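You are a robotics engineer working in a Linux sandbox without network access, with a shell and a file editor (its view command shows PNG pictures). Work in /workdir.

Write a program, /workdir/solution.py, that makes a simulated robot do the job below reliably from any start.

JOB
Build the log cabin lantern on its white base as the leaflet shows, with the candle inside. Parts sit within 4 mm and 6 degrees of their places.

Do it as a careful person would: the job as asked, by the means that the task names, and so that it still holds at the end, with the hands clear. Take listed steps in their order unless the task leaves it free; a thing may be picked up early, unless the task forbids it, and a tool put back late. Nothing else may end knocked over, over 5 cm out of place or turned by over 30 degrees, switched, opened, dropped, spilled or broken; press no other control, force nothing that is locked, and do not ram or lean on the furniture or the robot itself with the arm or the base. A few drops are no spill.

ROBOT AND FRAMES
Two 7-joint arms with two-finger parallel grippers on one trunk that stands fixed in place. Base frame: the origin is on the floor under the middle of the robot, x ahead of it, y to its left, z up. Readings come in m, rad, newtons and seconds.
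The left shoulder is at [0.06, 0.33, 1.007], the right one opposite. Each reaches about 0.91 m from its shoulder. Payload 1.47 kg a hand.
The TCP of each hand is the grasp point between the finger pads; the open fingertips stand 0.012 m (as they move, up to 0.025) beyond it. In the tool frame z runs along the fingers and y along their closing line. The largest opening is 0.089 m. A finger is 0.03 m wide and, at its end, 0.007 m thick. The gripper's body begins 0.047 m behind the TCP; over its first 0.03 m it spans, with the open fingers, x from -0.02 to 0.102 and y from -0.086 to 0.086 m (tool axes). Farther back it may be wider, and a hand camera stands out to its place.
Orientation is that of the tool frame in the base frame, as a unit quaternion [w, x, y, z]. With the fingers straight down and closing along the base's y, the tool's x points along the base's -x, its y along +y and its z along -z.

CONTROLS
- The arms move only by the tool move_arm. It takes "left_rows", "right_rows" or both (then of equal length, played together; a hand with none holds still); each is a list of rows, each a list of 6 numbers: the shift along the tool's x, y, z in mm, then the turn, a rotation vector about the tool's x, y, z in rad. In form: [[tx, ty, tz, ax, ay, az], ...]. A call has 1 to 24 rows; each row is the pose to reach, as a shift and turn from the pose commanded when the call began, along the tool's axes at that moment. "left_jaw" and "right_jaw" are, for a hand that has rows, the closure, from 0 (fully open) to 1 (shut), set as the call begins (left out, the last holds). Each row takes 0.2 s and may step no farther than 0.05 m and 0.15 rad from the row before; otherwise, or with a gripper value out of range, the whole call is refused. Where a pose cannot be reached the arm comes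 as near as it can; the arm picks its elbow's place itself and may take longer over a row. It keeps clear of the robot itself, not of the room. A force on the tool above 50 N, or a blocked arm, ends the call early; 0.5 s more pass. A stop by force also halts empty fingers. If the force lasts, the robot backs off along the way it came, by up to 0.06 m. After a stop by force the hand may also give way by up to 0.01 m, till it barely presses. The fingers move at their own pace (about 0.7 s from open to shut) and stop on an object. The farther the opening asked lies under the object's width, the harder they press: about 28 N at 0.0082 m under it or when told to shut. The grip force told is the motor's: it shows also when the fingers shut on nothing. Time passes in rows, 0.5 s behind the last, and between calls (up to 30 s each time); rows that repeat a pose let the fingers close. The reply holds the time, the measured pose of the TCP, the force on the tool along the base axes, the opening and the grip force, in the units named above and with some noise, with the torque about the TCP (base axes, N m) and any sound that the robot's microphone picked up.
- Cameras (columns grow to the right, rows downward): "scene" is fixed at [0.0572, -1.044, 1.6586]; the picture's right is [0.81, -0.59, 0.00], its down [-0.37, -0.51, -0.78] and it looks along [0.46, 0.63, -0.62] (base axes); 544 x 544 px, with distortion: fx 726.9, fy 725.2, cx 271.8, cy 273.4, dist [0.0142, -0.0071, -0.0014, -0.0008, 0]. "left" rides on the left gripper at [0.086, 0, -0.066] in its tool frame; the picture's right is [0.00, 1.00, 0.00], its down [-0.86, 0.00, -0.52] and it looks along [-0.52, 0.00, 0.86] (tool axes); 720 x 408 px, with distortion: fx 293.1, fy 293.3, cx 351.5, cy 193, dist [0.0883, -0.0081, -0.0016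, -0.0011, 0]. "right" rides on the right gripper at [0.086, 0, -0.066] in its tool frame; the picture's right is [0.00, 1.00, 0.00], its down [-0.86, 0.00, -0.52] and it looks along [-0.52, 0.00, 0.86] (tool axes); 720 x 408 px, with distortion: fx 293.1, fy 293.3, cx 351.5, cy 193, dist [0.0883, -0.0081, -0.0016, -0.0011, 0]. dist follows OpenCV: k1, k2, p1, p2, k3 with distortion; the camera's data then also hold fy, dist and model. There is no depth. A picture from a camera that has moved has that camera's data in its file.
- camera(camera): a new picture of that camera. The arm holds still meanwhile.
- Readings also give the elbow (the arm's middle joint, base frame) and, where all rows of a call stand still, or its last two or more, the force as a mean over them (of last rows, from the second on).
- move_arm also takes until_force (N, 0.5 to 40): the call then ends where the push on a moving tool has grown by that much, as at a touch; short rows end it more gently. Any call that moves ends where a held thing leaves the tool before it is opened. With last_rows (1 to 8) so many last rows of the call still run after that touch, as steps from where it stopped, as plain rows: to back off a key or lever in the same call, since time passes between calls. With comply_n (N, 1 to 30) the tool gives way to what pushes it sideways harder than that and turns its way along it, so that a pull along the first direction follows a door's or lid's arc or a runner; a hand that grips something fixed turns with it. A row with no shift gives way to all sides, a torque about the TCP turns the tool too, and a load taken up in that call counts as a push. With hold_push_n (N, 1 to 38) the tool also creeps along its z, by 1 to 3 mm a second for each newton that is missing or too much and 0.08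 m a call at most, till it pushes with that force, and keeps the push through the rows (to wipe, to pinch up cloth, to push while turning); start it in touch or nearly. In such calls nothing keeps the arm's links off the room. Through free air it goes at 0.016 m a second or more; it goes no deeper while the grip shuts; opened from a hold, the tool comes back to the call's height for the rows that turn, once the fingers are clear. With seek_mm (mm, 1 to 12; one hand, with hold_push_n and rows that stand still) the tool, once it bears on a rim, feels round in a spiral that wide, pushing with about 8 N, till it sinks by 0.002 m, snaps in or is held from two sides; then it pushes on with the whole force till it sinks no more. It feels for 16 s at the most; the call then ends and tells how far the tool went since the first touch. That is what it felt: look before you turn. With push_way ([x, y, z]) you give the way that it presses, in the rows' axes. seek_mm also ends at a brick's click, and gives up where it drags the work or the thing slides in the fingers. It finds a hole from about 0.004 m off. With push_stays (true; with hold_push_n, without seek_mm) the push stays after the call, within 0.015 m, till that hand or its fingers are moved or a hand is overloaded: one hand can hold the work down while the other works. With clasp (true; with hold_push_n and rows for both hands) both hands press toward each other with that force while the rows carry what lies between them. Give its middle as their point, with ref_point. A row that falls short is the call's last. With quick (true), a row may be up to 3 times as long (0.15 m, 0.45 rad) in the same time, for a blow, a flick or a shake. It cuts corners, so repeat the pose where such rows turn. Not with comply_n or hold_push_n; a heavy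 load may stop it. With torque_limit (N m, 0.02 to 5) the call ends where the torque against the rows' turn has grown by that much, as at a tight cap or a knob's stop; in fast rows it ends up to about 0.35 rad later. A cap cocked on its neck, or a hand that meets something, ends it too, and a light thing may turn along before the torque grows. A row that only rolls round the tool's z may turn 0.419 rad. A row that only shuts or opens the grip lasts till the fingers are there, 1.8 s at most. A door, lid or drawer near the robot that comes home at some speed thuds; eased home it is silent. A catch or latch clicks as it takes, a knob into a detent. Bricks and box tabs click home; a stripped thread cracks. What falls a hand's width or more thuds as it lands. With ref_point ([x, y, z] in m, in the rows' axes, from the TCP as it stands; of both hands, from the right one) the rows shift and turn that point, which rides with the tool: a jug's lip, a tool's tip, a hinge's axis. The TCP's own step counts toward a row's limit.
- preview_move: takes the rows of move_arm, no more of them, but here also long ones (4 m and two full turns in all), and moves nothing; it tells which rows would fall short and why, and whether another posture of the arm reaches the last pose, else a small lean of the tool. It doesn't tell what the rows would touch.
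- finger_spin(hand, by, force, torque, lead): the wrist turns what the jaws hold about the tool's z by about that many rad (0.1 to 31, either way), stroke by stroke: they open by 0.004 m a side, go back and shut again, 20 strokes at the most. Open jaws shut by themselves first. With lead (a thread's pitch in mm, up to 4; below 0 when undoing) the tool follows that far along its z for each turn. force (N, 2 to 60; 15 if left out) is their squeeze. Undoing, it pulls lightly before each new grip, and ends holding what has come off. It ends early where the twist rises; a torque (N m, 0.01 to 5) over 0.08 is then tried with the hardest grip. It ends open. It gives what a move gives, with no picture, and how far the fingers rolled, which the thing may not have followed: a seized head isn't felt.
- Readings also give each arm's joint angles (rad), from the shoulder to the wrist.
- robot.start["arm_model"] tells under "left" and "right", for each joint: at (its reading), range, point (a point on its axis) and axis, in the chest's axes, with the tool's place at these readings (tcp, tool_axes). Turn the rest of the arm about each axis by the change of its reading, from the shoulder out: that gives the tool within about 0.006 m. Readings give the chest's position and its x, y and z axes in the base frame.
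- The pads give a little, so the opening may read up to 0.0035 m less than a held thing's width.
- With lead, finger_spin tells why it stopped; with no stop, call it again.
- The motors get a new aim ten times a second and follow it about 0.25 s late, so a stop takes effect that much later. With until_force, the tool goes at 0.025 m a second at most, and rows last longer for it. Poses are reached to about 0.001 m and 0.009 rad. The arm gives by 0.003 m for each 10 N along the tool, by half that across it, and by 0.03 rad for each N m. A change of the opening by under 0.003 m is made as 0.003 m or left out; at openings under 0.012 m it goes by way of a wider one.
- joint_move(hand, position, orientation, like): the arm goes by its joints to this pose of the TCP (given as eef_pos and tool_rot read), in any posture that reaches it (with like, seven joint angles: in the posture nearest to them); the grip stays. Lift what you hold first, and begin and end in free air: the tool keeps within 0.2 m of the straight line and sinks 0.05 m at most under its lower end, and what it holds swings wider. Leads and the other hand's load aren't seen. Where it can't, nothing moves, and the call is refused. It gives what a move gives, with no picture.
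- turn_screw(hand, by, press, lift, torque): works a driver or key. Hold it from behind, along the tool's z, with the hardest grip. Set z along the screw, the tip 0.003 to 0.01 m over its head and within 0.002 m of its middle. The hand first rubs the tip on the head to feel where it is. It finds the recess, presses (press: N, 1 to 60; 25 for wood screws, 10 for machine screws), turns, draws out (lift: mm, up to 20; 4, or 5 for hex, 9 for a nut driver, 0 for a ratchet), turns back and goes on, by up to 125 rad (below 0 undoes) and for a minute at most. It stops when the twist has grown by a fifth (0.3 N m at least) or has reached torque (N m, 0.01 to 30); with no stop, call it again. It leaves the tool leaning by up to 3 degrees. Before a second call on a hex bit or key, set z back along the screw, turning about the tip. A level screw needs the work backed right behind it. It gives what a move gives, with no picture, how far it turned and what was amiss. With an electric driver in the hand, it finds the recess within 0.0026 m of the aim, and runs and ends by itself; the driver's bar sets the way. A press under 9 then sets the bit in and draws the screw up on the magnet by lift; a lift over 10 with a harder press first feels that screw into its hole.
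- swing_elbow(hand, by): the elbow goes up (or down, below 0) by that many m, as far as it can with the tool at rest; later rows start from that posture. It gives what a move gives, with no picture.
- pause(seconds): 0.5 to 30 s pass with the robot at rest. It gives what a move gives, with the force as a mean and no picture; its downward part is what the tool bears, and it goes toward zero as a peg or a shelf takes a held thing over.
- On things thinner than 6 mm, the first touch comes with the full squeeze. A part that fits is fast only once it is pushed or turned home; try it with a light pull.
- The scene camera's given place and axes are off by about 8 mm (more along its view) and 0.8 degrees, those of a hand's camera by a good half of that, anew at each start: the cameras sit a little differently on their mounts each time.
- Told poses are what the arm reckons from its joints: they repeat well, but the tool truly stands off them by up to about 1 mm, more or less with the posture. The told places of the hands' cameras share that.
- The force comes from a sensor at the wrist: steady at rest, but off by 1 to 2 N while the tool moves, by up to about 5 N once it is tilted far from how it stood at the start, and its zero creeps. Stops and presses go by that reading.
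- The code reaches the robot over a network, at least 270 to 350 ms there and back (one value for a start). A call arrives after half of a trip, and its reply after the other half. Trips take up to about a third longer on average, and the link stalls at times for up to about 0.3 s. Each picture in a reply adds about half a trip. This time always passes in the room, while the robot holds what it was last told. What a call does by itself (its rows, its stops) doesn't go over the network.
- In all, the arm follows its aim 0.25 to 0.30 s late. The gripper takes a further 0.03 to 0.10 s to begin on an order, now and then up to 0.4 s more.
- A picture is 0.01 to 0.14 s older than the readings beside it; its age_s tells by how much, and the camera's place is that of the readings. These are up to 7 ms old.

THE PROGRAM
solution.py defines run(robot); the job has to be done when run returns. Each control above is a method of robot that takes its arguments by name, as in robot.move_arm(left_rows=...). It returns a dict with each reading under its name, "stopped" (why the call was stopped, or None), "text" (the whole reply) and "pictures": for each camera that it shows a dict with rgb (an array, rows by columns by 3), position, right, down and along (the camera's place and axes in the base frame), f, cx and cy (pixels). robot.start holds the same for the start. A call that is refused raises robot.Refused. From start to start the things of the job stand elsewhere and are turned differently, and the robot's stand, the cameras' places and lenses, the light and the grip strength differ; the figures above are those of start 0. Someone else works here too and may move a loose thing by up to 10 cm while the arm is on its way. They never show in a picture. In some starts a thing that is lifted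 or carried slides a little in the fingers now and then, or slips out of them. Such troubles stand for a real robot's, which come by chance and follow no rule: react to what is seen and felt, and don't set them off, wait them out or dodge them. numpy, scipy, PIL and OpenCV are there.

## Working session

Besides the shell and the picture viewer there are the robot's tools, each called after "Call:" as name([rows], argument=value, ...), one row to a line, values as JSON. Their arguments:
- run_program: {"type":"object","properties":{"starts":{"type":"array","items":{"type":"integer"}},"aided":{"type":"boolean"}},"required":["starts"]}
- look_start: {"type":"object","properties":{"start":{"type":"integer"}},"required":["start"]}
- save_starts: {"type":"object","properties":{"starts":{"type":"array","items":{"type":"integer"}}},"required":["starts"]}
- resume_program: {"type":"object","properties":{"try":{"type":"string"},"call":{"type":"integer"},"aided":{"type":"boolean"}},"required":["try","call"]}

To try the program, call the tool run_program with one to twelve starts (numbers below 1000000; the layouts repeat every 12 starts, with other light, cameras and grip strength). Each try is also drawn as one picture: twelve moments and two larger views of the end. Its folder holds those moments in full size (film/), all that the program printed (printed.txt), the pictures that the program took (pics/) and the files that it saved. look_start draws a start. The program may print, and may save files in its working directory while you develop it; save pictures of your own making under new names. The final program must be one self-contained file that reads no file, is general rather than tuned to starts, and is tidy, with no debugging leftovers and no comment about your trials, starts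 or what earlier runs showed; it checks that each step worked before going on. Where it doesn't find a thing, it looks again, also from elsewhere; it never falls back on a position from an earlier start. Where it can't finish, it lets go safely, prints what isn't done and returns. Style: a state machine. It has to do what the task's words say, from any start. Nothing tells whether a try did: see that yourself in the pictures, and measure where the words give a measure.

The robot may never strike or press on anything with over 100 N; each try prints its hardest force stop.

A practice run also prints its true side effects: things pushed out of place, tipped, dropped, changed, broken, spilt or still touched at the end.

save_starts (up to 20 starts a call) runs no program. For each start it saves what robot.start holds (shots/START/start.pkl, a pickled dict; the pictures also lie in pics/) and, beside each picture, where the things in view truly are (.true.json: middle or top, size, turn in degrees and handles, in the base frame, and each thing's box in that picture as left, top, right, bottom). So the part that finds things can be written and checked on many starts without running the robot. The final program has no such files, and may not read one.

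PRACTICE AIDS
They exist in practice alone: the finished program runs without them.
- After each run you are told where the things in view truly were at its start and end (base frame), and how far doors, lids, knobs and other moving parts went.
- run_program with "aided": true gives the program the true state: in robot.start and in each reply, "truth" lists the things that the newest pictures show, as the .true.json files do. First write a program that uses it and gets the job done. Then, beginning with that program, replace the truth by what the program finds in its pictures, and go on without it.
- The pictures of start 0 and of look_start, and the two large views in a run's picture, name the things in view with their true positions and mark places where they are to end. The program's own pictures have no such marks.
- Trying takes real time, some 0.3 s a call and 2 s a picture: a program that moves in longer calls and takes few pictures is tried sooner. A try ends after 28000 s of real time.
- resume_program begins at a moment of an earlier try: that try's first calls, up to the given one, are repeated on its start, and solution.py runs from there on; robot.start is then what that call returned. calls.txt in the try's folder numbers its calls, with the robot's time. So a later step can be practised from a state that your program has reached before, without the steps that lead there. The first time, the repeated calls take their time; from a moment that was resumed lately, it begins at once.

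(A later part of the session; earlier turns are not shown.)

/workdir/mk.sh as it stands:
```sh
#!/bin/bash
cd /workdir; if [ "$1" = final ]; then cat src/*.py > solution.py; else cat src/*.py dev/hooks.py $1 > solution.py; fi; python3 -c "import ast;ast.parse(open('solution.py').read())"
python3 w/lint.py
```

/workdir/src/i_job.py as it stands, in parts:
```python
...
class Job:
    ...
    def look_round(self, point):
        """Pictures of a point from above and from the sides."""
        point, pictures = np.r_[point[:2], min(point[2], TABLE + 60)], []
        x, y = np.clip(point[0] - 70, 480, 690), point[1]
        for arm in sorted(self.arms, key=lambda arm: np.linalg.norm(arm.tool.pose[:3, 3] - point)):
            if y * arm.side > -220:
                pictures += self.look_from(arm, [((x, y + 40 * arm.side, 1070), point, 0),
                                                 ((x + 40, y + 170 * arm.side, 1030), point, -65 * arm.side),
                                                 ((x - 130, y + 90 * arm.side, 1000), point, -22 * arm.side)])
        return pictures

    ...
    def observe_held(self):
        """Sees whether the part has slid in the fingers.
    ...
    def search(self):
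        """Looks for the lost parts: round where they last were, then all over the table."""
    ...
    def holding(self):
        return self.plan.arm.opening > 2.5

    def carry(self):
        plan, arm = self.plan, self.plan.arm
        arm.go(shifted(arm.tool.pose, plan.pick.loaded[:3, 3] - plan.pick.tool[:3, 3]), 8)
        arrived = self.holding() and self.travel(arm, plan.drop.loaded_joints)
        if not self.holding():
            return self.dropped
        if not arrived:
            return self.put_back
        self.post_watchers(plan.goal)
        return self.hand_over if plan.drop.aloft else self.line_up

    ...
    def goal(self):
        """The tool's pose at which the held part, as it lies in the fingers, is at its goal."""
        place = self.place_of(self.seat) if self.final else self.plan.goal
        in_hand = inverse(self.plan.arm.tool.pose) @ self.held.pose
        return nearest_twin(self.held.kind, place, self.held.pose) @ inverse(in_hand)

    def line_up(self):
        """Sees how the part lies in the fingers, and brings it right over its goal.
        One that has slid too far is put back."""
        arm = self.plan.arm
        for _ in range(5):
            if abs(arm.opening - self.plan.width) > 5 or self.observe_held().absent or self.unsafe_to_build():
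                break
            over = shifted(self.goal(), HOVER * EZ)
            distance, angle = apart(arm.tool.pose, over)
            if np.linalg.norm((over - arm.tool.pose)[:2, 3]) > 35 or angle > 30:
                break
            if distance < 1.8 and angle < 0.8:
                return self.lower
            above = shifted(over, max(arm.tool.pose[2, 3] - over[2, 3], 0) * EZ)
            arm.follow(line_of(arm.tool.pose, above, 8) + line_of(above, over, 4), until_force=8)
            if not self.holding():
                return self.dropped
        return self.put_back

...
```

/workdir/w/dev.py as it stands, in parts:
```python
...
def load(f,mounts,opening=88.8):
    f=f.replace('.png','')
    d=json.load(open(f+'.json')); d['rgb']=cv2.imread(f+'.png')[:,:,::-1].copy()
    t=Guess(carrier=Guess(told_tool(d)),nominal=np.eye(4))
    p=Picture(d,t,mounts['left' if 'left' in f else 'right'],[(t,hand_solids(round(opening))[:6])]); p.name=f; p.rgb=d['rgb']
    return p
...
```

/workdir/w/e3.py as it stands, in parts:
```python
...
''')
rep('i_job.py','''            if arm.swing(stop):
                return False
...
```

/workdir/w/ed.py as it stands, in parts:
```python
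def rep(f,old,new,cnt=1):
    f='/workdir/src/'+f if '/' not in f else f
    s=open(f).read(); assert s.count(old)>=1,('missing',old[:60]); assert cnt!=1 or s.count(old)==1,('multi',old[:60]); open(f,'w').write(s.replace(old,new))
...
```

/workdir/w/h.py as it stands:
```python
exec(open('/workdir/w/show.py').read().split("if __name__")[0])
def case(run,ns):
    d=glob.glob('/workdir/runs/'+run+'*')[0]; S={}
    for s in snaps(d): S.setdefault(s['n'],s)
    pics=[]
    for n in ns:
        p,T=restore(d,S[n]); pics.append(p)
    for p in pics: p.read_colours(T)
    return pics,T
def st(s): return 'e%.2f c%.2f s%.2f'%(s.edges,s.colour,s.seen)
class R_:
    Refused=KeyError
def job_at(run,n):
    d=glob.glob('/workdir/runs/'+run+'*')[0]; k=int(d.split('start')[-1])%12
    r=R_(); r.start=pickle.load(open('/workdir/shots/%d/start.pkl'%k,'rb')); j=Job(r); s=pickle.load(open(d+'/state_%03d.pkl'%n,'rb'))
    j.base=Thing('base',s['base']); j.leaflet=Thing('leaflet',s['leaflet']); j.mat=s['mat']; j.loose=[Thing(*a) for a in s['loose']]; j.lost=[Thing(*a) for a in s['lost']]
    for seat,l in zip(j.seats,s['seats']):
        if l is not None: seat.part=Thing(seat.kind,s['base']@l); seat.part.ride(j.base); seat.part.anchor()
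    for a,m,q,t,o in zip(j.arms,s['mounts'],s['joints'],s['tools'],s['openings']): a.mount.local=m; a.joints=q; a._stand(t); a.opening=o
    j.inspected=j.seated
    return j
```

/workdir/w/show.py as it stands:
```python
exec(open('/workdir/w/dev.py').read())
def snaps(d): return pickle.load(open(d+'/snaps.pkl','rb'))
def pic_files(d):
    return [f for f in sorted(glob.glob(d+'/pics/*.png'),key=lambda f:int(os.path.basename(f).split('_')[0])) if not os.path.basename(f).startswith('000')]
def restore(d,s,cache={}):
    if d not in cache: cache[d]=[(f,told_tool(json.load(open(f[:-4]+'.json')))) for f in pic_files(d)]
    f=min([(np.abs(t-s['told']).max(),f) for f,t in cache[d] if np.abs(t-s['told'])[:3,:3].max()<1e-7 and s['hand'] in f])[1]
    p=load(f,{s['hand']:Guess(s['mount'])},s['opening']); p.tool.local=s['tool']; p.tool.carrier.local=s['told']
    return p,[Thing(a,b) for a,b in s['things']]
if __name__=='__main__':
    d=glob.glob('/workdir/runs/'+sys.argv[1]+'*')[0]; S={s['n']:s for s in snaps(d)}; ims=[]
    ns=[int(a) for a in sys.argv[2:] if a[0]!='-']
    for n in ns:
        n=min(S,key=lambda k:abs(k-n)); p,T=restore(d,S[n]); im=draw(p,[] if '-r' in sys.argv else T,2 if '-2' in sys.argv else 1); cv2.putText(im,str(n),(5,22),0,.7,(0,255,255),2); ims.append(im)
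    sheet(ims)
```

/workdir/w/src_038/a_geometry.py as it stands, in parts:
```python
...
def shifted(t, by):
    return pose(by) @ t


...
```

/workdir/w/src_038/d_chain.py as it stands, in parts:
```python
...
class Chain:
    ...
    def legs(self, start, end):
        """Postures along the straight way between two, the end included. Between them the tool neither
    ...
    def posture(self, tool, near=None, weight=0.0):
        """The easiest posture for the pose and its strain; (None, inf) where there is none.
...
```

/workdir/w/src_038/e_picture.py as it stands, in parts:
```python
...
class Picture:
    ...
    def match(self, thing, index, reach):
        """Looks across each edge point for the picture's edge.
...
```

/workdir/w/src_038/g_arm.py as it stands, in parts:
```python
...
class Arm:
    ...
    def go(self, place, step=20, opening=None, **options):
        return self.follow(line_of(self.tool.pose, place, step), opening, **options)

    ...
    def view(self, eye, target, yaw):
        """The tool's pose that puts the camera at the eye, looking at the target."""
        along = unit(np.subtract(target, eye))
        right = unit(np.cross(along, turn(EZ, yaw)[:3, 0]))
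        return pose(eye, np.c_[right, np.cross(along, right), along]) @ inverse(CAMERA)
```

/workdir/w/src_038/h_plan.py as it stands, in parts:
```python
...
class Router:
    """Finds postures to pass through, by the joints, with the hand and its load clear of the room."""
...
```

```bash
cd /workdir && cat src/b_parts.py | sed -n 1,137p; cat > w/t82.py <<'E'
import glob,re,os
rows=[]
for d in sorted(glob.glob('/workdir/runs/0[2-9]*')):
    if not os.path.exists(d+'/log.txt'): continue
    L=open(d+'/log.txt').read().split('\n')
    if any('CHAOS' in l for l in L): continue
    kind=None; cur=None; w=None
    for l in L:
        b=l[8:].strip()
        if b.startswith('plan'):
            m=re.match(r'plan (.*?) \[',b); kind=m and m[1]; 
            m=re.search(r'z \[(.*?)\]',b); z=m and m[1]
        m=re.search(r'\] w([\d.]+)',b) if b.startswith(('move','join')) else None
        if m:
            w=float(m[1])
            if cur is not None: cur[3].append(b[0]+m[1])
        if b=='CARRY': cur=[os.path.basename(d),l[:9],kind,['g%.1f'%w],z]
        elif cur and b in('DROPPED','RELEASE'):
            rows.append(cur+[b]); cur=None
from collections import Counter
print(Counter((r[2],r[5]) for r in rows))
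for r in rows:
    ws=[float(x[1:]) for x in r[3]]
    if r[2] in('tree','chimney','candle') and (r[5]=='DROPPED' or ws[0]-min(ws)>1.5): print(r[0],r[1],r[2],r[4],*r[3][:9],r[5])
E
python3 w/t82.py
```

```text
# --------------------------------------------------------------------------------------
# The kit. A part's frame lies at the middle of its underside, x along its length, z up
# --------------------------------------------------------------------------------------

COURSE = 10.8
LOG_RADIUS = 11.4
CABIN = pose((-25, 0, 16))


def log_solids(length, notches, colour, place, low=-COURSE, high=COURSE):
    cuts = [-length / 2, *(n + side * 12.15 for n in (-notches, notches) for side in (-1, 1)), length / 2]
    solids = []
    for i, ends in enumerate(zip(cuts, cuts[1:])):
        bottom, top = (max(low, -COURSE / 2), COURSE / 2) if i % 2 else (low, high)
        angles = np.linspace(*np.arcsin(np.array([bottom, top]) / LOG_RADIUS), int((top - bottom) / 1.6) + 2)
        points = [(x, side * LOG_RADIUS * np.cos(a), LOG_RADIUS * np.sin(a))
                  for x in ends for side in (-1, 1) for a in angles]
        solids.append(Solid(apply(place, np.array(points)), colour))
    return solids


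def peg(at, z):
    return Solid(turned([(4, z), (4, z + 12), (2.5, z + 14)], at, 16), PALE)


def base_shape():
    solids = [Solid(rounded_box((-145, 145), (-84.8, 84.8), (0, 16), 3), WHITE),
              Solid(apply(CABIN, turned([(23.1, 0), (23.1, 4.8)])), WHITE)]
    for side in (-1, 1):
        solids += log_solids(150, 50, DARK, CABIN @ pose((70 * side, 0, 0)) @ turn(EZ, 90), 0, 10.5)
        solids.append(peg((115, 48 * side), 16))
    return Shape(solids, [(apply(CABIN, circle(20.6, 4.8)), EZ)])


def gable_shape():
    profiles = [[(-37.75, 0), (37.75, 0), (-37.75, 5.4), (37.75, 5.4)],
                [(-9.6, 5.4), (9.6, 5.4), (-9.6, 54.6), (9.6, 54.6)]]
    for half in ([(62.25, 0), (86, 0), (62.25, 5.4), (86, 5.4)],
                 [(9.6, 5.4), (80, 5.4), (80, 20.5), (9.6, 66.3)],
                 [(80, 5.4), (86, 5.4), (86, 24.8), (83.3, 26.4), (80, 20.5)]):
        profiles += [half, [(-x, z) for x, z in half]]
    window = np.array([(-13.1, 0, 17.3), (13.1, 0, 17.3), (13.1, 0, 43.5), (-13.1, 0, 43.5)])
    return Shape([Solid(prism(profile, 11.1), RED) for profile in profiles],
                 [(window + 11.1 * side * EY, side * EY) for side in (-1, 1)])


def ridge_shape():
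    blocks = [box((-97.8, 97.8), (-9, 9), (3.2, 25.3))]
    blocks += [box(x, (-9, 9), (0, 3.2)) for x in ((-97.8, -82.5), (-57.5, 57.5), (82.5, 97.8))]
    return Shape([Solid(block, DARK) for block in blocks] + [peg((0, 0), 25.3)])


def board_shape():
    cleat = prism([(46, 0), (56.5, 0), (57.5, 7.1), (46, 7.1)], 22)
    return Shape([Solid(box((-99.9, 99.9), (-40.2, 40.2), (7.1, 12.7)), GREEN),
                  Solid(rounded_box((-69.8, 69.8), (-7, 7), (10.7, 23), 1.5), WHITE),
                  Solid(cleat, PALE), Solid(cleat * [-1, 1, 1], PALE)])


def tree_shape():
    tiers = ([(21, 16), (21, 25), (14, 32)], [(14, 32), (17, 36), (17, 45), (11, 53)],
             [(11, 53), (13, 56), (13, 63), (1.2, 82)])
    trunk = Solid(turned([(13, 0), (13, 16)]), DARK)
    return Shape([trunk] + [Solid(turned(tier), GREEN) for tier in tiers], rounded=True)


def leaflet_shape():
    sheet = apply(turn(EY, 30), box((0, 3), (-210, 210), (0, 297)))
    return Shape([Solid(sheet, CREAM), Solid(box((5, 150), (-210, 210), (0, 3)), CREAM)])


@lru_cache(maxsize=None)
def shape_of(kind):
    axis = pose((0, 0, COURSE))
    return {
        "base": base_shape, "gable": gable_shape, "ridge": ridge_shape, "board": board_shape,
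        "tree": tree_shape, "leaflet": leaflet_shape,
        "dark log": lambda: Shape(log_solids(189.8, 70, DARK, axis)),
        "pale log": lambda: Shape(log_solids(189.8, 70, PALE, axis)),
        "short log": lambda: Shape(log_solids(149.8, 50, PALE, axis)),
        "candle": lambda: Shape([Solid(turned([(19, 0), (19, 18)]), CREAM),
                                 Solid(turned([(2, 18), (4.5, 24), (1, 36)], sides=12), PALE)]),
        "chimney": lambda: Shape([Solid(turned([(12, 0), (12, 30)]), GREY),
                                  Solid(turned([(14.3, 30), (14.3, 36)]), GREY),
                                  Solid(turned([(7, 35), (7, 36.3)]), BLACK)]),
    }[kind]()


@lru_cache(maxsize=None)
def rests_of(kind):
    """The ways in which a part can lie on a level top, as poses over that top."""
    shape = shape_of(kind)
    hull, centre = Solid(shape.corners, MAT), shape.skin.mean(0)
    heights = -(hull.normals @ centre + hull.offsets)
    steady = hull.distance(centre + heights[:, None] * hull.normals) < 0.05
    return np.array([pose(height * EZ, Rotation.align_vectors([-EZ], [normal])[0].as_matrix()) @ pose(-centre)
                     for normal, height in zip(hull.normals[steady], heights[steady])])


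class Guess:
    """A pose that pictures can improve, kept relative to whatever carries it.

    With `nominal`, each fit draws it toward that value instead of toward its last one.
    """

    def __init__(self, local=np.eye(4), carrier=None, nominal=None):
        self.local, self.carrier, self.nominal = local, carrier, nominal

    @property
    def pose(self):
        return self.local if self.carrier is None else self.carrier.pose @ self.local

    @property
    def lineage(self):
        return [self] + (self.carrier.lineage if self.carrier else [])

    def put(self, place):
        self.local = place if self.carrier is None else inverse(self.carrier.pose) @ place

    def ride(self, carrier):
        place, self.carrier, self.nominal = self.pose, carrier, None
        self.put(place)

    def anchor(self):
        self.nominal = self.local


class Thing(Guess):
    def __init__(self, kind, place, shape=None):
        super().__init__(place)
        self.kind, self.shape = kind, shape or shape_of(kind)

    @property
    def middle(self):
        return apply(self.pose, self.shape.middle)
Counter({('short log', 'RELEASE'): 217, ('pale log', 'RELEASE'): 201, ('board', 'RELEASE'): 137, ('dark log', 'RELEASE'): 104, ('gable', 'RELEASE'): 100, ('ridge', 'RELEASE'): 95, ('tree', 'RELEASE'): 90, ('candle', 'RELEASE'): 54, ('chimney', 'RELEASE'): 46, ('pale log', 'DROPPED'): 8, ('short log', 'DROPPED'): 5, ('gable', 'DROPPED'): 4, ('dark log', 'DROPPED'): 3, ('tree', 'DROPPED'): 2, ('board', 'DROPPED'): 2, ('ridge', 'DROPPED'): 1, ('chimney', 'DROPPED'): 1})
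021_start26 1101 508  tree  1.  5. -9. g33.5 m25.5 j25.5 m25.5 m25.5 m25.5 m25.5 m25.5 j25.5 RELEASE
030_start104 1100 496  tree  -0.   2. -10. g33.9 m0.0 DROPPED
040_start118 1115 510  chimney  3.  0. -9. g27.5 m27.5 j27.5 j0.0 DROPPED
040_start118 1290 583  tree  -0.   2. -10. g33.2 m25.5 j0.0 DROPPED
```

```bash
cd /workdir && cat src/d_chain.py; grep -h -B3 -A2 "REFUSED" runs/040_start{109,116,118,123}/log.txt | sed 's/  */ /g' | cut -c1-200 | head -60
```

```text
# --------------------------------------------------------------------------------------
# The robot's body: the hand's solids and the postures of an arm
# --------------------------------------------------------------------------------------

WIDEST = 88.8
CAMERA = pose((86, 0, -66)) @ turn(EY, -31.08) @ turn(EZ, 90)


def fingertip(opening):
    """How far the fingertips stand beyond the TCP; the fingers swing on links."""
    return np.sqrt(64.7 ** 2 - (opening / 2 - 5.5) ** 2) - 39.7


@lru_cache(maxsize=None)
def hand_solids(opening):
    """The hand in the tool frame; the fingers' six solids come first."""
    tip, y = fingertip(opening), opening / 2
    link = [(y + 2, tip - 38), (y + 17, tip - 43), (y + 36, tip - 57),
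            (y + 52 - opening / 10, tip - 62 - opening / 5), (50, -90), (min(y + 2, 20), -52)]
    finger = [box((-15, 15), (y, y + 7), (tip - 40, tip)),
              box((-9, 9), (y + 7, y + 12.5), (tip - 42, tip - 9)),
              np.array([(x, y, z) for x in (-14, 14) for y, z in link])]
    body = np.vstack([box((-x, x), (-y, y), [z]) for x, y, z in
                      ((22, 42, -47), (28, 53, -60), (35, 53, -120), (39, 44, -160))])
    camera = apply(CAMERA, box((-15, 15), (-15, 15), (-31, 0)))
    bracket = np.vstack([box((28, 40), (-8, 8), (-135, -112)), box((80, 90), (-8, 8), (-95, -84))])
    return [Solid(points, BLACK) for points in
            [part * [1, side, 1] for part in finger for side in (-1, 1)]
            + [body, camera, bracket, box((-57, -28), (-18, 18), (-127, -78)),
               turned([(53, -160), (48, -297)], sides=10)]]


@lru_cache(maxsize=None)
def hand_shape(opening):
    return Shape(hand_solids(opening))


def about_axis(axis, angles):
    return Rotation.from_rotvec(np.outer(angles, axis)).as_matrix()


class Chain:
    """An arm whose joints, at zero readings, alternate between the chest's z and y axes."""

    def __init__(self, model, chest, side):
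        self.range, self.side = np.array(model["range"]), side
        self.points, self.axes, carry = [], [], chest
        for point, axis, reading in zip(1000 * np.array(model["point"]), model["axis"], model["at"]):
            self.points.append(apply(carry, point))
            self.axes.append(carry[:3, :3] @ unit(np.array(axis)))
            carry = carry @ pose(point) @ turn(axis, -np.degrees(reading)) @ pose(-point)
        self.tool = carry @ pose(1000 * np.array(model["tcp"]), np.array(model["tool_axes"]).T)
        self.signs = np.sign(np.sum(self.axes, axis=1))
        self.shoulder = self.points[1]
        self.upper, self.fore = self.points[3] - self.shoulder, self.points[5] - self.points[3]
        self.wrist = apply(inverse(self.tool), self.points[5])
        self.length = np.linalg.norm(self.upper) + np.linalg.norm(self.fore)

    def place(self, joints):
        """The tool's pose, the elbow and the wrist at these joint angles."""
        carry, points = np.eye(4), []
        for point, axis, angle in zip(self.points, self.axes, joints):
            points.append(apply(carry, point))
            carry = carry @ pose(point) @ turn(axis, np.degrees(angle)) @ pose(-point)
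        return carry @ self.tool, points[3], points[5]

    def legs(self, start, end):
        """Postures along the straight way between two, the end included. Between them the tool neither
        sinks nor strays so far that joint_move would take a way of its own."""
        points = np.array([self.place(joints)[0][:3, 3] for joints in np.linspace(start, end, 13)])
        line, middle = np.linspace(points[0], points[-1], 13), (start + end) / 2
        if np.linalg.norm(points - line, axis=1).max() < 160 and line[:, 2].min() - points[:, 2].min() < 35:
            return [end]
        return self.legs(start, middle) + self.legs(middle, end)

    def spare(self, tools):
        """About how much farther the arm could stretch than these tool poses need."""
        way = tools[..., :3, 3] + self.wrist[2] * tools[..., :3, 2] - self.shoulder
        along = np.sum(way * tools[..., :3, 2], -1)
        across = np.sqrt(np.maximum(np.sum(way * way, -1) - along ** 2, 0))
        return self.length - np.hypot(along, across - np.hypot(*self.wrist[:2]))

    def postures(self, tool):
        """Joint angles that reach the pose, with each one's elbow swing and spare length."""
        last = np.tile(np.radians(np.arange(-168, 168.1, 1.5)), 2)
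        branch = np.repeat([-1, 1], len(last) // 2)
        hand = tool[:3, :3] @ self.tool[:3, :3].T @ about_axis(EZ, -last)
        way = tool[:3, 3] + hand @ (self.points[5] - self.tool[:3, 3]) - self.shoulder
        span, line = np.linalg.norm(way, axis=1), unit(way)
        a, b = np.linalg.norm(self.upper), np.linalg.norm(self.fore)
        bend = np.arccos(np.clip((span ** 2 - a * a - b * b) / (2 * a * b), -1, 1))
        elbow = bend + np.arctan2(*self.upper[::2]) - np.arctan2(*self.fore[::2])
        slant = np.arctan2(*self.upper[::2]) + np.arctan2(b * np.sin(bend), a + b * np.cos(bend))
        hinge = hand[:, :, 1]
        share = np.sum(hinge * line, 1)
        across = hinge - share[:, None] * line
        cosine = -share / np.tan(elbow - slant) / np.maximum(np.linalg.norm(across, axis=1), 1e-9)
        sine = branch * np.sqrt(np.maximum(1 - cosine ** 2, 0))
        inward = cosine[:, None] * unit(across) + sine[:, None] * np.cross(line, unit(across))
        upper = np.stack([inward, np.cross(line, inward), line], 2) @ about_axis(EY, -slant)
        wrist = (upper @ about_axis(EY, elbow)).transpose(0, 2, 1) @ hand
        joints = self.signs * np.c_[
            np.arctan2(upper[:, 1, 2], upper[:, 0, 2]), np.arccos(np.clip(upper[:, 2, 2], -1, 1)),
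            np.arctan2(upper[:, 2, 1], -upper[:, 2, 0]), elbow, np.arctan2(-wrist[:, 0, 1], wrist[:, 1, 1]),
            np.arctan2(-wrist[:, 2, 0], wrist[:, 2, 2]), last]
        outward = self.side * unit(np.cross(EZ, line))
        swing = np.degrees(np.arctan2(-np.sum(inward * outward, 1), -inward[:, 2] / np.hypot(*line.T[:2])))
        real = (np.abs(cosine) <= 1) & (span < self.length - 3)
        real &= np.all((joints > self.range[:, 0] + 0.1) & (joints < self.range[:, 1] - 0.1), axis=1)
        return joints[real], swing[real], (self.length - span)[real]

    def posture(self, tool, near=None, weight=0.0):
        """The easiest posture for the pose and its strain; (None, inf) where there is none.

        With `near`, the way from those joint angles counts too, by that weight.
        """
        joints, swing, spare = self.postures(tool)
        if not len(joints):
            return None, np.inf
        margin = np.minimum(joints - self.range[:, 0], self.range[:, 1] - joints)
        strain = ((swing - 30) / 50) ** 2 + stretch(spare) + (np.maximum(0.6 - margin, 0) ** 2).sum(1) * 8
        strain += 15 * np.maximum(0.5 - joints[:, 5], 0) ** 2 + 4 * np.maximum(0.4 - joints[:, 1], 0) ** 2
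        strain += np.maximum(np.abs(joints[:, 4]) - 1.8, 0) ** 2
        best = np.argmin(strain if near is None else strain + weight * np.sum((joints - near) ** 2, 1))
        return joints[best], strain[best]


def stretch(spare):
    """The strain of an arm that has so little length to spare."""
    return (np.maximum(30 - spare, 0) / 14) ** 2
 546 251 move l 1 [503.2 259.4 963. ] F [0.1 1.3 0.2] w88.8 
 551 253 join l 0 [550.9 375.3 925.7] F [-1.1 2.2 -0.3] w88.8 
 551 253 swing len 1697 miss 0.01 dev 1 gap 40 ends 40 40
 551 254 REFUSED joint_move it found no way there; nothing moved
 558 255 move l 24 [535.9 353.2 979.4] F [-0.9 3.2 0.3] w88.8 
 563 256 move l 24 [467.1 328.4 927.3] F [-0.1 2.7 0.7] w88.8 
--
 585 265 move l 1 [499.4 261.7 963.8] F [0.1 1.5 0.3] w88.8 
 590 267 join l 0 [548.4 382.9 924.5] F [-1. 1.9 -0.5] w88.8 
 590 267 swing len 1614 miss 0.01 dev 1 gap 40 ends 40 40
 590 268 REFUSED joint_move it found no way there; nothing moved
 597 269 move l 24 [537. 358.9 987. ] F [-0.5 3. -0.1] w88.8 
 603 270 move l 24 [462.1 335.8 926.4] F [0. 2.8 0.6] w88.8 
--
 230 97 move r 1 [ 501.8 -333. 963.7] F [ 0. 0.1 -0.1] w88.8 
 235 99 join r 0 [ 550.7 -453.6 924.2] F [ 0.1 0.5 -0.4] w88.8 
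 235 99 swing len 2107 miss 0.01 dev 2 gap 40 ends 40 40
 235 100 REFUSED joint_move it found no way there; nothing moved
 241 101 move r 13 [ 420.7 -380.1 897.8] F [ 0.3 0.3 -0.5] w88.8 
 241 101 swing len 2515 miss 1.66 dev 200 gap 40 ends 40 40
--
 586 258 swing len 1249 miss 0.05 dev 2 gap 40 ends 40 40
 591 260 join l 0 [504.6 361.2 926.8] F [ 0.3 0.2 -0.3] w88.8 
 591 260 swing len 1884 miss 0.02 dev 3 gap 40 ends 40 40
 591 261 REFUSED joint_move it found no way there; nothing moved
 598 262 move l 24 [499.5 350.8 978.1] F [ 0.8 0.2 -0.3] w88.8 
 604 263 move l 24 [424.7 320.8 920.7] F [ 1. 0. -0.1] w88.8 
--
 511 231 move l 1 [452.3 226.6 966. ] F [-0.5 -0.7 -3.7] w88.4 
 515 233 join l 0 [499.8 346.3 926. ] F [ 0.4 -2.4 -2.9] w88.4 
 515 233 swing len 1691 miss 0.02 dev 2 gap 40 ends 40 40
 515 234 REFUSED joint_move it found no way there; nothing moved
 522 235 move l 24 [500.7 327.9 987.9] F [-0.4 -3.4 -5.7] w88.4 
 529 236 move l 24 [418.8 301.3 921.8] F [-0.8 -2.6 -5.8] w88.4 
--
 491 228 swing len 1840 miss 0.01 dev 1 gap 40 ends 40 40
 494 230 join l 0 [424.2 445.7 800.3] F [ 0. -0.4 -0.7] w88.9 
 494 230 swing len 1353 miss 0.04 dev 1 gap 34 ends 40 35
 494 230 REFUSED joint_move it found no way there; nothing moved
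 499 231 move l 8 [399.6 358.4 882.2] F [-0.3 -0.3 -0.7] w88.9 left hand out of reach, approached as far as the arm can: row 7 (row 7: the arm would meet the robot's body; short by 0.033 m and 0.087 r
 499 231 swing len 1384 miss 4.42 dev 83 gap 40 ends 35 40
 499 231 REFUSED joint_move it found no way there; nothing moved
 502 232 move l 9 [397.1 386.8 889.3] F [-0.3 0. -0.6] w88.9 left hand out of reach, approached as far as the arm can: row 6 (row 6: the arm would meet the robot's body; short by 0.01 m and 0.017 rad)
 502 232 swing len 3039 miss 3.87 dev 83 gap 40 ends 40 40
```

```bash
cd /workdir && cat > w/t83.py <<'E'
exec(open('/workdir/w/h.py').read())
r=R_(); r.start=pickle.load(open('/workdir/shots/3/start.pkl','rb')); j=Job(r); arm=j.arms[0]
print(arm.chain.range.round(2).tolist())
lo=float(sys.argv[1])
for px in (520,590,660,760):
  for y in (-150,60,230,400,540):
    point=np.array([px,y,750.]); x=np.clip(px-70,480,690)
    V=[((x,y+40,1070),point,0),((x+40,y+170,1030),point,-65),((max(x-130,lo),y+90,1000),point,-22)]
    q=arm.chain.posture(arm.park)[0]; out=[]
    for v in V:
        n,s=arm.chain.posture(arm.view(*v),q,0.1)
        if n is None: out.append('none'); continue
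        out.append('%4d s%.1f el%.2f q6 %.2f L%d'%(np.abs(n-q)@Router.LEVERS,s,n[3],n[5],len(arm.chain.legs(q,n)))); q=n
    print(px,y,' | '.join(out))
E
python3 w/t83.py 0; python3 w/t83.py 450
```

```text
[[-3.05, 3.05], [-2.02, 2.06], [-3.05, 3.05], [-0.05, 3.16], [-3.05, 3.05], [-1.66, 3.11], [-3.05, 3.05]]
520 -150 2542 s0.0 el1.96 q6 0.99 L1 | 2139 s1.7 el2.29 q6 0.50 L2 | 2070 s0.2 el2.55 q6 1.21 L2
520 60 1335 s0.0 el2.53 q6 0.69 L1 | 1562 s0.6 el2.53 q6 0.44 L1 | 2550 s3.5 el3.06 q6 0.74 L1
520 230 1214 s0.4 el2.78 q6 0.54 L1 | 1834 s0.2 el2.27 q6 0.90 L1 | 2795 s5.7 el3.06 q6 0.14 L2
520 400 1226 s0.5 el2.75 q6 0.50 L1 | 2375 s0.1 el1.76 q6 1.33 L1 | 2324 s3.0 el2.93 q6 0.48 L1
520 540 1042 s0.2 el2.53 q6 0.49 L1 | 3005 s0.1 el1.00 q6 1.77 L1 | 2718 s0.0 el2.46 q6 0.98 L1
590 -150 2763 s0.0 el1.88 q6 0.99 L1 | 2343 s0.1 el2.15 q6 0.47 L1 | 2683 s0.3 el2.48 q6 1.16 L2
590 60 1478 s0.0 el2.43 q6 0.56 L1 | 1631 s0.9 el2.38 q6 0.43 L1 | 2377 s4.0 el2.96 q6 0.88 L1
590 230 1270 s0.1 el2.65 q6 0.46 L1 | 1997 s0.2 el2.16 q6 0.82 L1 | 2477 s2.9 el2.92 q6 0.31 L1
590 400 1259 s0.3 el2.62 q6 0.45 L1 | 2320 s0.1 el1.65 q6 1.27 L2 | 2440 s0.8 el2.79 q6 0.52 L1
590 540 1095 s0.4 el2.43 q6 0.44 L1 | 2995 s1.7 el0.80 q6 1.76 L2 | 2766 s0.0 el2.40 q6 0.88 L1
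660 -150 3065 s0.0 el1.70 q6 0.91 L1 | 1994 s1.4 el1.93 q6 0.35 L2 | 2262 s0.5 el2.33 q6 1.06 L2
660 60 1933 s0.0 el2.23 q6 0.57 L1 | 1659 s0.6 el2.14 q6 0.43 L1 | 3549 s53.3 el2.79 q6 -1.36 L2
660 230 1711 s0.2 el2.42 q6 0.72 L1 | 1650 s0.2 el1.91 q6 0.85 L1 | 3078 s3.0 el2.81 q6 0.73 L2
660 400 1389 s0.3 el2.39 q6 0.42 L1 | 2475 s0.1 el1.37 q6 1.32 L2 | 2662 s0.4 el2.60 q6 0.71 L1
660 540 1179 s0.3 el2.22 q6 0.43 L1 | none | 1278 s0.1 el2.32 q6 0.50 L1
760 -150 3510 s0.0 el1.35 q6 0.84 L1 | 1712 s0.1 el1.54 q6 0.44 L1 | 2285 s0.8 el2.04 q6 0.85 L2
760 60 2523 s0.0 el1.90 q6 0.56 L1 | 1662 s0.2 el1.69 q6 0.59 L1 | 2287 s3.8 el2.41 q6 0.77 L2
760 230 1983 s0.1 el2.07 q6 0.45 L1 | 1937 s0.1 el1.43 q6 0.99 L1 | 2924 s1.9 el2.49 q6 0.79 L1
760 400 1769 s0.2 el2.05 q6 0.44 L1 | none | 2340 s0.4 el2.31 q6 0.72 L1
760 540 1686 s0.3 el1.89 q6 0.46 L1 | none | 1369 s0.1 el2.05 q6 0.48 L1
[[-3.05, 3.05], [-2.02, 2.06], [-3.05, 3.05], [-0.05, 3.16], [-3.05, 3.05], [-1.66, 3.11], [-3.05, 3.05]]
520 -150 2542 s0.0 el1.96 q6 0.99 L1 | 2139 s1.7 el2.29 q6 0.50 L2 | 1594 s0.1 el2.34 q6 0.74 L1
520 60 1335 s0.0 el2.53 q6 0.69 L1 | 1562 s0.6 el2.53 q6 0.44 L1 | 1531 s0.8 el2.74 q6 0.49 L1
520 230 1214 s0.4 el2.78 q6 0.54 L1 | 1834 s0.2 el2.27 q6 0.90 L1 | 2349 s1.9 el2.83 q6 0.23 L1
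520 400 1226 s0.5 el2.75 q6 0.50 L1 | 2375 s0.1 el1.76 q6 1.33 L1 | 2164 s0.3 el2.71 q6 0.46 L1
520 540 1042 s0.2 el2.53 q6 0.49 L1 | 3005 s0.1 el1.00 q6 1.77 L1 | 2326 s0.0 el2.33 q6 0.73 L1
590 -150 2763 s0.0 el1.88 q6 0.99 L1 | 2343 s0.1 el2.15 q6 0.47 L1 | 2523 s0.3 el2.35 q6 0.92 L2
590 60 1478 s0.0 el2.43 q6 0.56 L1 | 1631 s0.9 el2.38 q6 0.43 L1 | 1700 s2.1 el2.77 q6 0.75 L1
590 230 1270 s0.1 el2.65 q6 0.46 L1 | 1997 s0.2 el2.16 q6 0.82 L1 | 2700 s1.7 el2.82 q6 0.47 L1
590 400 1259 s0.3 el2.62 q6 0.45 L1 | 2320 s0.1 el1.65 q6 1.27 L2 | 2398 s0.1 el2.66 q6 0.53 L1
590 540 1095 s0.4 el2.43 q6 0.44 L1 | 2995 s1.7 el0.80 q6 1.76 L2 | 2600 s0.0 el2.33 q6 0.70 L1
660 -150 3065 s0.0 el1.70 q6 0.91 L1 | 1994 s1.4 el1.93 q6 0.35 L2 | 2262 s0.5 el2.33 q6 1.06 L2
660 60 1933 s0.0 el2.23 q6 0.57 L1 | 1659 s0.6 el2.14 q6 0.43 L1 | 3549 s53.3 el2.79 q6 -1.36 L2
660 230 1711 s0.2 el2.42 q6 0.72 L1 | 1650 s0.2 el1.91 q6 0.85 L1 | 3078 s3.0 el2.81 q6 0.73 L2
660 400 1389 s0.3 el2.39 q6 0.42 L1 | 2475 s0.1 el1.37 q6 1.32 L2 | 2662 s0.4 el2.60 q6 0.71 L1
660 540 1179 s0.3 el2.22 q6 0.43 L1 | none | 1278 s0.1 el2.32 q6 0.50 L1
760 -150 3510 s0.0 el1.35 q6 0.84 L1 | 1712 s0.1 el1.54 q6 0.44 L1 | 2285 s0.8 el2.04 q6 0.85 L2
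760 60 2523 s0.0 el1.90 q6 0.56 L1 | 1662 s0.2 el1.69 q6 0.59 L1 | 2287 s3.8 el2.41 q6 0.77 L2
760 230 1983 s0.1 el2.07 q6 0.45 L1 | 1937 s0.1 el1.43 q6 0.99 L1 | 2924 s1.9 el2.49 q6 0.79 L1
760 400 1769 s0.2 el2.05 q6 0.44 L1 | none | 2340 s0.4 el2.31 q6 0.72 L1
760 540 1686 s0.3 el1.89 q6 0.46 L1 | none | 1369 s0.1 el2.05 q6 0.48 L1
```

```bash
cd /workdir && cat > w/t84.py <<'E'
exec(open('/workdir/w/h.py').read())
r=R_(); r.start=pickle.load(open('/workdir/shots/3/start.pkl','rb')); j=Job(r); arm=j.arms[0]
res=[]
pts=[np.array([px,y,750.]) for px in (520,590,660,760,860) for y in (-150,-40,60,150,230,320,400,540)]
pre=[]
for point in pts:
    x=np.clip(point[0]-70,480,690); y=point[1]; q=arm.chain.posture(arm.park)[0]
    for v in [((x,y+40,1070),point,0),((x+40,y+170,1030),point,-65)]:
        n,s=arm.chain.posture(arm.view(*v),q,0.1)
        if n is not None: q=n
    pre.append((point,x,y,q))
for dx,lo,dy,z,yaw in [(130,0,90,1000,-22)]+list(itertools.product((130,),(430,470),(90,130),(1000,950),(-22,-35,-45))):
    S=[];E=[];L=[]
    for point,x,y,q in pre:
        n,s=arm.chain.posture(arm.view((max(x-dx,lo),y+dy,z),point,yaw),q,0.1)
        if n is None: S.append(99); continue
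        S.append(s); E.append(n[3]); L.append(np.abs(n-q)@Router.LEVERS)
    print(dx,lo,dy,z,yaw,'strain',np.percentile(S,[50,90,100]).round(1),'elbow',np.percentile(E,[90,100]).round(2),'len',np.percentile(L,[50,100]).round())
E
python3 w/t84.py
```

```text
130 0 90 1000 -22 strain [ 1.8  6.1 99. ] elbow [2.94 3.06] len [2477. 4565.]
130 430 90 1000 -22 strain [ 1.3  3.9 53.3] elbow [2.87 2.89] len [2330. 4565.]
130 430 90 1000 -35 strain [ 1.4  3.5 39.7] elbow [2.79 2.88] len [2064. 4511.]
130 430 90 1000 -45 strain [1.1 2.7 4.7] elbow [2.74 2.84] len [1905. 4095.]
130 430 90 950 -22 strain [ 1.5  3.6 64.4] elbow [2.82 2.89] len [2144. 4905.]
130 430 90 950 -35 strain [ 1.5  7.9 58.1] elbow [2.76 2.86] len [1923. 4548.]
130 430 90 950 -45 strain [ 1.2 34.2 49. ] elbow [2.69 2.81] len [1752. 3450.]
130 430 130 1000 -22 strain [ 1.2  3.4 55.5] elbow [2.87 2.92] len [2328. 4546.]
130 430 130 1000 -35 strain [ 1.   3.8 49.8] elbow [2.81 2.88] len [1981. 4256.]
130 430 130 1000 -45 strain [0.9 3.1 5. ] elbow [2.76 2.85] len [1723. 3949.]
130 430 130 950 -22 strain [ 1.6  3.5 63.9] elbow [2.84 2.91] len [2102. 5102.]
130 430 130 950 -35 strain [ 1.3  4.4 57.9] elbow [2.76 2.87] len [1822. 4706.]
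130 430 130 950 -45 strain [ 0.8  3.  51.9] elbow [2.69 2.81] len [1692. 3428.]
130 470 90 1000 -22 strain [ 1.   3.6 48. ] elbow [2.76 2.81] len [2276. 4565.]
130 470 90 1000 -35 strain [ 1.1  3.5 39.7] elbow [2.72 2.77] len [2080. 4511.]
130 470 90 1000 -45 strain [1.  2.8 4.7] elbow [2.65 2.73] len [1690. 4095.]
130 470 90 950 -22 strain [ 1.2  3.9 63.1] elbow [2.73 2.78] len [2038. 4246.]
130 470 90 950 -35 strain [ 1.2  7.9 55. ] elbow [2.64 2.73] len [1868. 3723.]
130 470 90 950 -45 strain [ 0.9  4.4 45.1] elbow [2.6  2.68] len [1708. 3555.]
130 470 130 1000 -22 strain [ 1.   3.2 48. ] elbow [2.76 2.81] len [2202. 4546.]
130 470 130 1000 -35 strain [ 0.7  2.8 41.9] elbow [2.71 2.78] len [1888. 4256.]
130 470 130 1000 -45 strain [0.7 3.  4.1] elbow [2.67 2.74] len [1645. 3949.]
130 470 130 950 -22 strain [ 1.3  3.3 49.4] elbow [2.75 2.79] len [2065. 5060.]
130 470 130 950 -35 strain [ 1.   3.2 44.6] elbow [2.68 2.74] len [1771. 5864.]
130 470 130 950 -45 strain [ 0.8  2.7 44.8] elbow [2.6  2.69] len [1652. 4060.]
```

```bash
cd /workdir && python3 - <<'E'
exec(open('w/ed.py').read())
rep('i_job.py','((x - 130, y + 90 * arm.side, 1000), point, -22 * arm.side)])','((max(x - 130, 470), y + 90 * arm.side, 1000), point, -45 * arm.side)])')
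rep('i_job.py','''        return self.plan.arm.opening > 2.5

''','''        return self.plan.arm.opening > 2.5

    def holding_firmly(self):
        """Whether the fingers are still on the width of the part by which they took it."""
        return self.holding() and abs(self.plan.arm.opening - self.plan.width) < 5

''')
rep('i_job.py','''        plan, arm = self.plan, self.plan.arm
        arm.go(shifted(arm.tool.pose, plan.pick.loaded[:3, 3] - plan.pick.tool[:3, 3]), 8)
        arrived = self.holding() and self.travel''','''        """Lifts the part and takes it over its goal. One that has begun to slip out is not carried on."""
        plan, arm = self.plan, self.plan.arm
        arm.go(shifted(arm.tool.pose, plan.pick.loaded[:3, 3] - plan.pick.tool[:3, 3]), 8)
        arrived = self.holding_firmly() and self.travel''')
rep('i_job.py','if abs(arm.opening - self.plan.width) > 5 or self.observe_held().absent','if not self.holding_firmly() or self.observe_held().absent')
E
./mk.sh; w/s.sh 021_start26 505 530 170; cat dev/chaos.py
```

```text
defined twice []
unused []
long [] lines 2431
1094 505 join r 0 [ 606. -506.6 849.3] F [ 0.3 -0.6 -0.8] w43.7 
1094 506 see tree e0.66 c0.82 s1.00 moved [-0.6 -0.7 0. 0. -0. -0. ] 
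1094 506 GRASP
1099 507 move r 16 [ 606.4 -508.5 798.9] F [ 0.6 -0.5 -0.1] w43.7 
1101 508 move r 1 [ 606.4 -508.8 799.3] F [ 0.6 -0.4 0. ] w33.5 
1101 508 CARRY
1103 509 move r 8 [ 605.9 -508.8 857.3] F [ 0. -0.8 -1. ] w25.5 
1105 510 join r 0 [ 776.4 -172.8 873.6] F [ 0.4 0. -0.6] w25.5 
1105 510 LINE_UP
1105 511 see tree e0.31 c0.67 s0.74 moved [ -1.1 -1.2 -0.6 -10.1 3.5 0.1] 
1109 512 move r 13 [ 773. -183.7 853.4] F [ 0.4 -1. -0.1] w25.5 STOP the force on the tool changed by as much as was asked; the
1109 513 see tree e0.28 c0.78 s0.73 moved [-2. -3.9 -5. -9.3 3.6 0.5] 
1112 514 move r 8 [ 771.2 -188.3 852. ] F [ 0.2 -0.5 -0.3] w25.5 STOP the force on the tool changed by as much as was asked; the 
1112 515 see tree e0.38 c0.77 s0.74 moved [-0.5 -1.2 0.9 -0.9 0.3 0. ] 
1115 516 move r 6 [ 771.3 -188.6 852.2] F [ 0. -0.2 0. ] w25.5 STOP the force on the tool changed by as much as was asked; the 
1115 517 see tree e0.37 c0.75 s0.75 moved [-0.5 -1.2 1.5 -0.7 0.3 0.1] 
1117 518 move r 6 [ 771.6 -188.7 852.2] F [ 0.1 -0.7 -0.2] w25.5 STOP the force on the tool changed by as much as was asked; the 
1117 519 see tree e0.35 c0.78 s0.75 moved [-0.5 -1.2 1.1 -0.8 0.3 0. ] 
1120 520 move r 6 [ 771.2 -187.6 852.3] F [ 0.1 -0.6 -0.1] w25.5 STOP the force on the tool changed by as much as was asked; the 
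1120 520 PUT_BACK
1122 521 join r 0 [ 605.1 -507.1 857.3] F [-0.2 -0.9 -0.8] w25.5 
1122 522 see tree e0.39 c0.74 s0.75 moved [-0.4 -1.2 1.9 -0.7 0.3 0. ] 
1127 523 move r 24 [ 603.2 -517.1 824.2] F [ 0.5 -0.8 -0.6] w25.5 STOP the force on the tool changed by as much as was asked; the
1127 523 RELEASE
1129 524 move r 1 [ 603. -516.5 824.4] F [ 0.3 -0.9 -0.7] w42.4 
1131 525 move r 7 [ 603.3 -516.7 874.6] F [ 0.4 -0.9 -0.2] w42.4 
1131 526 see tree e0.57 c0.87 s1.00 moved [-1. 5.1 -0.1 -0. 0.1 -0.1] 
1131 526 lose tree [ 607.5 -495.1 739.4]
1131 526 CHOOSE
1131 526 SEARCH
1135 527 join r 0 [ 522.4 -520.5 963.9] F [-0.1 0.1 -0.2] w42.4 
1136 528 move r 1 [ 522.6 -520.7 963.9] F [-0.1 0.1 -0.2] w88.4 
1140 530 join r 0 [ 570. -637.1 926. ] F [ 0.1 -0.8 -1.1] w88.4 
_rng = np.random.default_rng(); _carry = Job.carry; _P = CHAOS_P
def carry(self):
    plan, arm = self.plan, self.plan.arm
    if _rng.random() > _P(self) or self.tries[self.seat] > 2 or plan.pick.aloft: return _carry(self)
    arm.go(shifted(arm.tool.pose, plan.pick.loaded[:3, 3] - plan.pick.tool[:3, 3]), 8)
    route = Router(Room(self.besides(self.held)), arm, self.held, 10).route(arm.joints, plan.drop.loaded_joints)
    if not route or not self.holding(): return _carry(self)
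    way = [arm.joints] + route; s = (1 - _rng.random() ** 2 * .8) * len(route); i = min(int(s), len(route) - 1)
    for q in way[1:i + 1]: arm.swing(q)
    arm.swing(way[i] + (s - i) * (way[i + 1] - way[i]))
    _log('  CHAOS', plan.part.kind, self.held.middle)
    arm.go(arm.tool.pose @ from_twist(_rng.normal(size=6) * spread(4, 4)), 4, until_force=5)
    arm.follow([shifted(arm.tool.pose, (0, 0, 8 * k)) for k in (1, 2)], min(plan.width + 8, WIDEST))
    arm.set_opening(0)
    return self.dropped
Job.carry = carry
```

```bash
cd /workdir && ls runs/040_start118 | grep -v state_ | head -20; grep -E "insp|seated" runs/040_start118/log.txt | sed 's/  */ /g' | cut -c1-110 | tail -62
```

```text
calls.txt
film
film.png
log.txt
pics
printed.txt
snaps.pkl
solution.py
 102 39 seated candle [ 0.5 -0. -0.1 0.2 0. -0. ]
 122 48 insp ok candle [ 0.4 0.2 -0.4 0.2 -0.1 0. ] e0.78 c0.75 s1.86 abs 0.6
 159 66 seated dark log [-0.1 0.3 -0.2 -0. 0.1 0.2]
 186 81 seated dark log [ 0.4 0.6 -0.1 -0. -0.1 0. ]
 207 90 insp ok dark log [-0.3 0.5 -0.1 1.4 -0. 0.1] e0.74 c0.70 s1.92 abs 0.4
 207 90 insp ok dark log [ 0.6 0.5 -0.3 1.1 -0.2 -0.2] e0.86 c0.68 s1.87 abs 0.7
 276 120 seated short log [ 0.6 -0.3 0. 0.2 -0.1 0.1]
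 302 134 seated short log [ 1.1 -1. 0.1 0.2 0. -0.2]
 322 143 insp ok short log [-0. -0.1 0.1 1.1 -0.1 -0.2] e0.76 c0.88 s1.95 abs 0.6
 322 143 insp ok short log [ 0.4 -0.7 -0.1 0.4 -0.1 -0.2] e0.91 c0.90 s1.95 abs 1.2
 359 160 seated pale log [-0.3 0. 0. 0. -0. -0.1]
 384 175 seated pale log [-0.3 -0.7 0.1 -0.1 0. -0. ]
 407 184 insp ok pale log [ 0.2 -0.2 0.2 -1.4 0.1 -0.2] e0.77 c0.70 s1.93 abs 0.3
 407 184 insp ok pale log [-0.1 -0.1 0. -0.4 0.1 -0.1] e0.91 c0.71 s1.91 abs 0.5
 441 201 seated short log [ 0.5 -0.6 0.1 0.1 0. -0.4]
 471 216 seated short log [ 0.2 -0.3 0.2 0.2 0. -0.1]
 491 225 insp ok short log [-0.3 -0. 0.4 0.9 -0. -0.3] e0.68 c0.56 s1.93 abs 0.6
 491 225 insp ok short log [-0.2 -0. 0.3 0.4 -0. -0.2] e0.75 c0.52 s1.95 abs 0.5
 598 268 seated pale log [-1.3 0.2 0.3 -0.1 0.1 -0. ]
 631 286 seated pale log [ 1. 0.5 0.3 -0.1 -0. 0.2]
 653 295 insp ok pale log [-1.2 -0.1 0.4 1.7 -0. 0. ] e0.68 c0.60 s1.92 abs 1.5
 653 295 insp ok pale log [ 0.6 0.6 0.3 -0.4 0.1 0.1] e0.89 c0.53 s1.94 abs 1.2
 691 312 seated gable [-0.1 0.5 0.2 -0. -0. 0.5]
 731 330 seated gable [ 0.6 -0.5 0.4 -0. 0. 0.7]
 751 339 insp ok pale log [ 0.5 -0.5 0.3 -1.3 0. -0.1] e0.45 c0.49 s0.68 abs 0.6
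 751 339 insp ok gable [ 0.6 -0.3 0.3 0.2 0. -0.2] e0.84 c0.75 s1.85 abs 0.9
 751 339 insp ok gable [ 0.4 -0.6 0.5 0. 0. 0. ] e0.88 c0.75 s1.89 abs 0.9
 840 385 seated ridge [-0.1 -0.4 0.1 0.2 -0. 0.4]
 870 397 insp ok ridge [-0.9 -0.1 0.1 0.4 -0.1 -0.1] e0.82 c0.76 s1.78 abs 0.5
 986 450 seated board [ 0.3 0.4 0.3 0.6 -0.1 0.3]
1030 473 seated board [-2.2 -0.5 -0.4 -0.2 0.1 0. ]
1053 484 insp ok board [-1.6 0.4 -0.3 0. -0.1 -0. ] e0.92 c0.73 s1.97 abs 3.2
1053 484 insp ok board [ 0.3 -0.4 1.1 -0.3 -0.5 0.2] e0.69 c0.42 s0.31 abs 1.5
1100 504 seated tree [ 0. 0. -0. -0. -0. -0.]
1272 576 seated chimney [ 2.4 0.4 0. 0.1 -0. 0. ]
```

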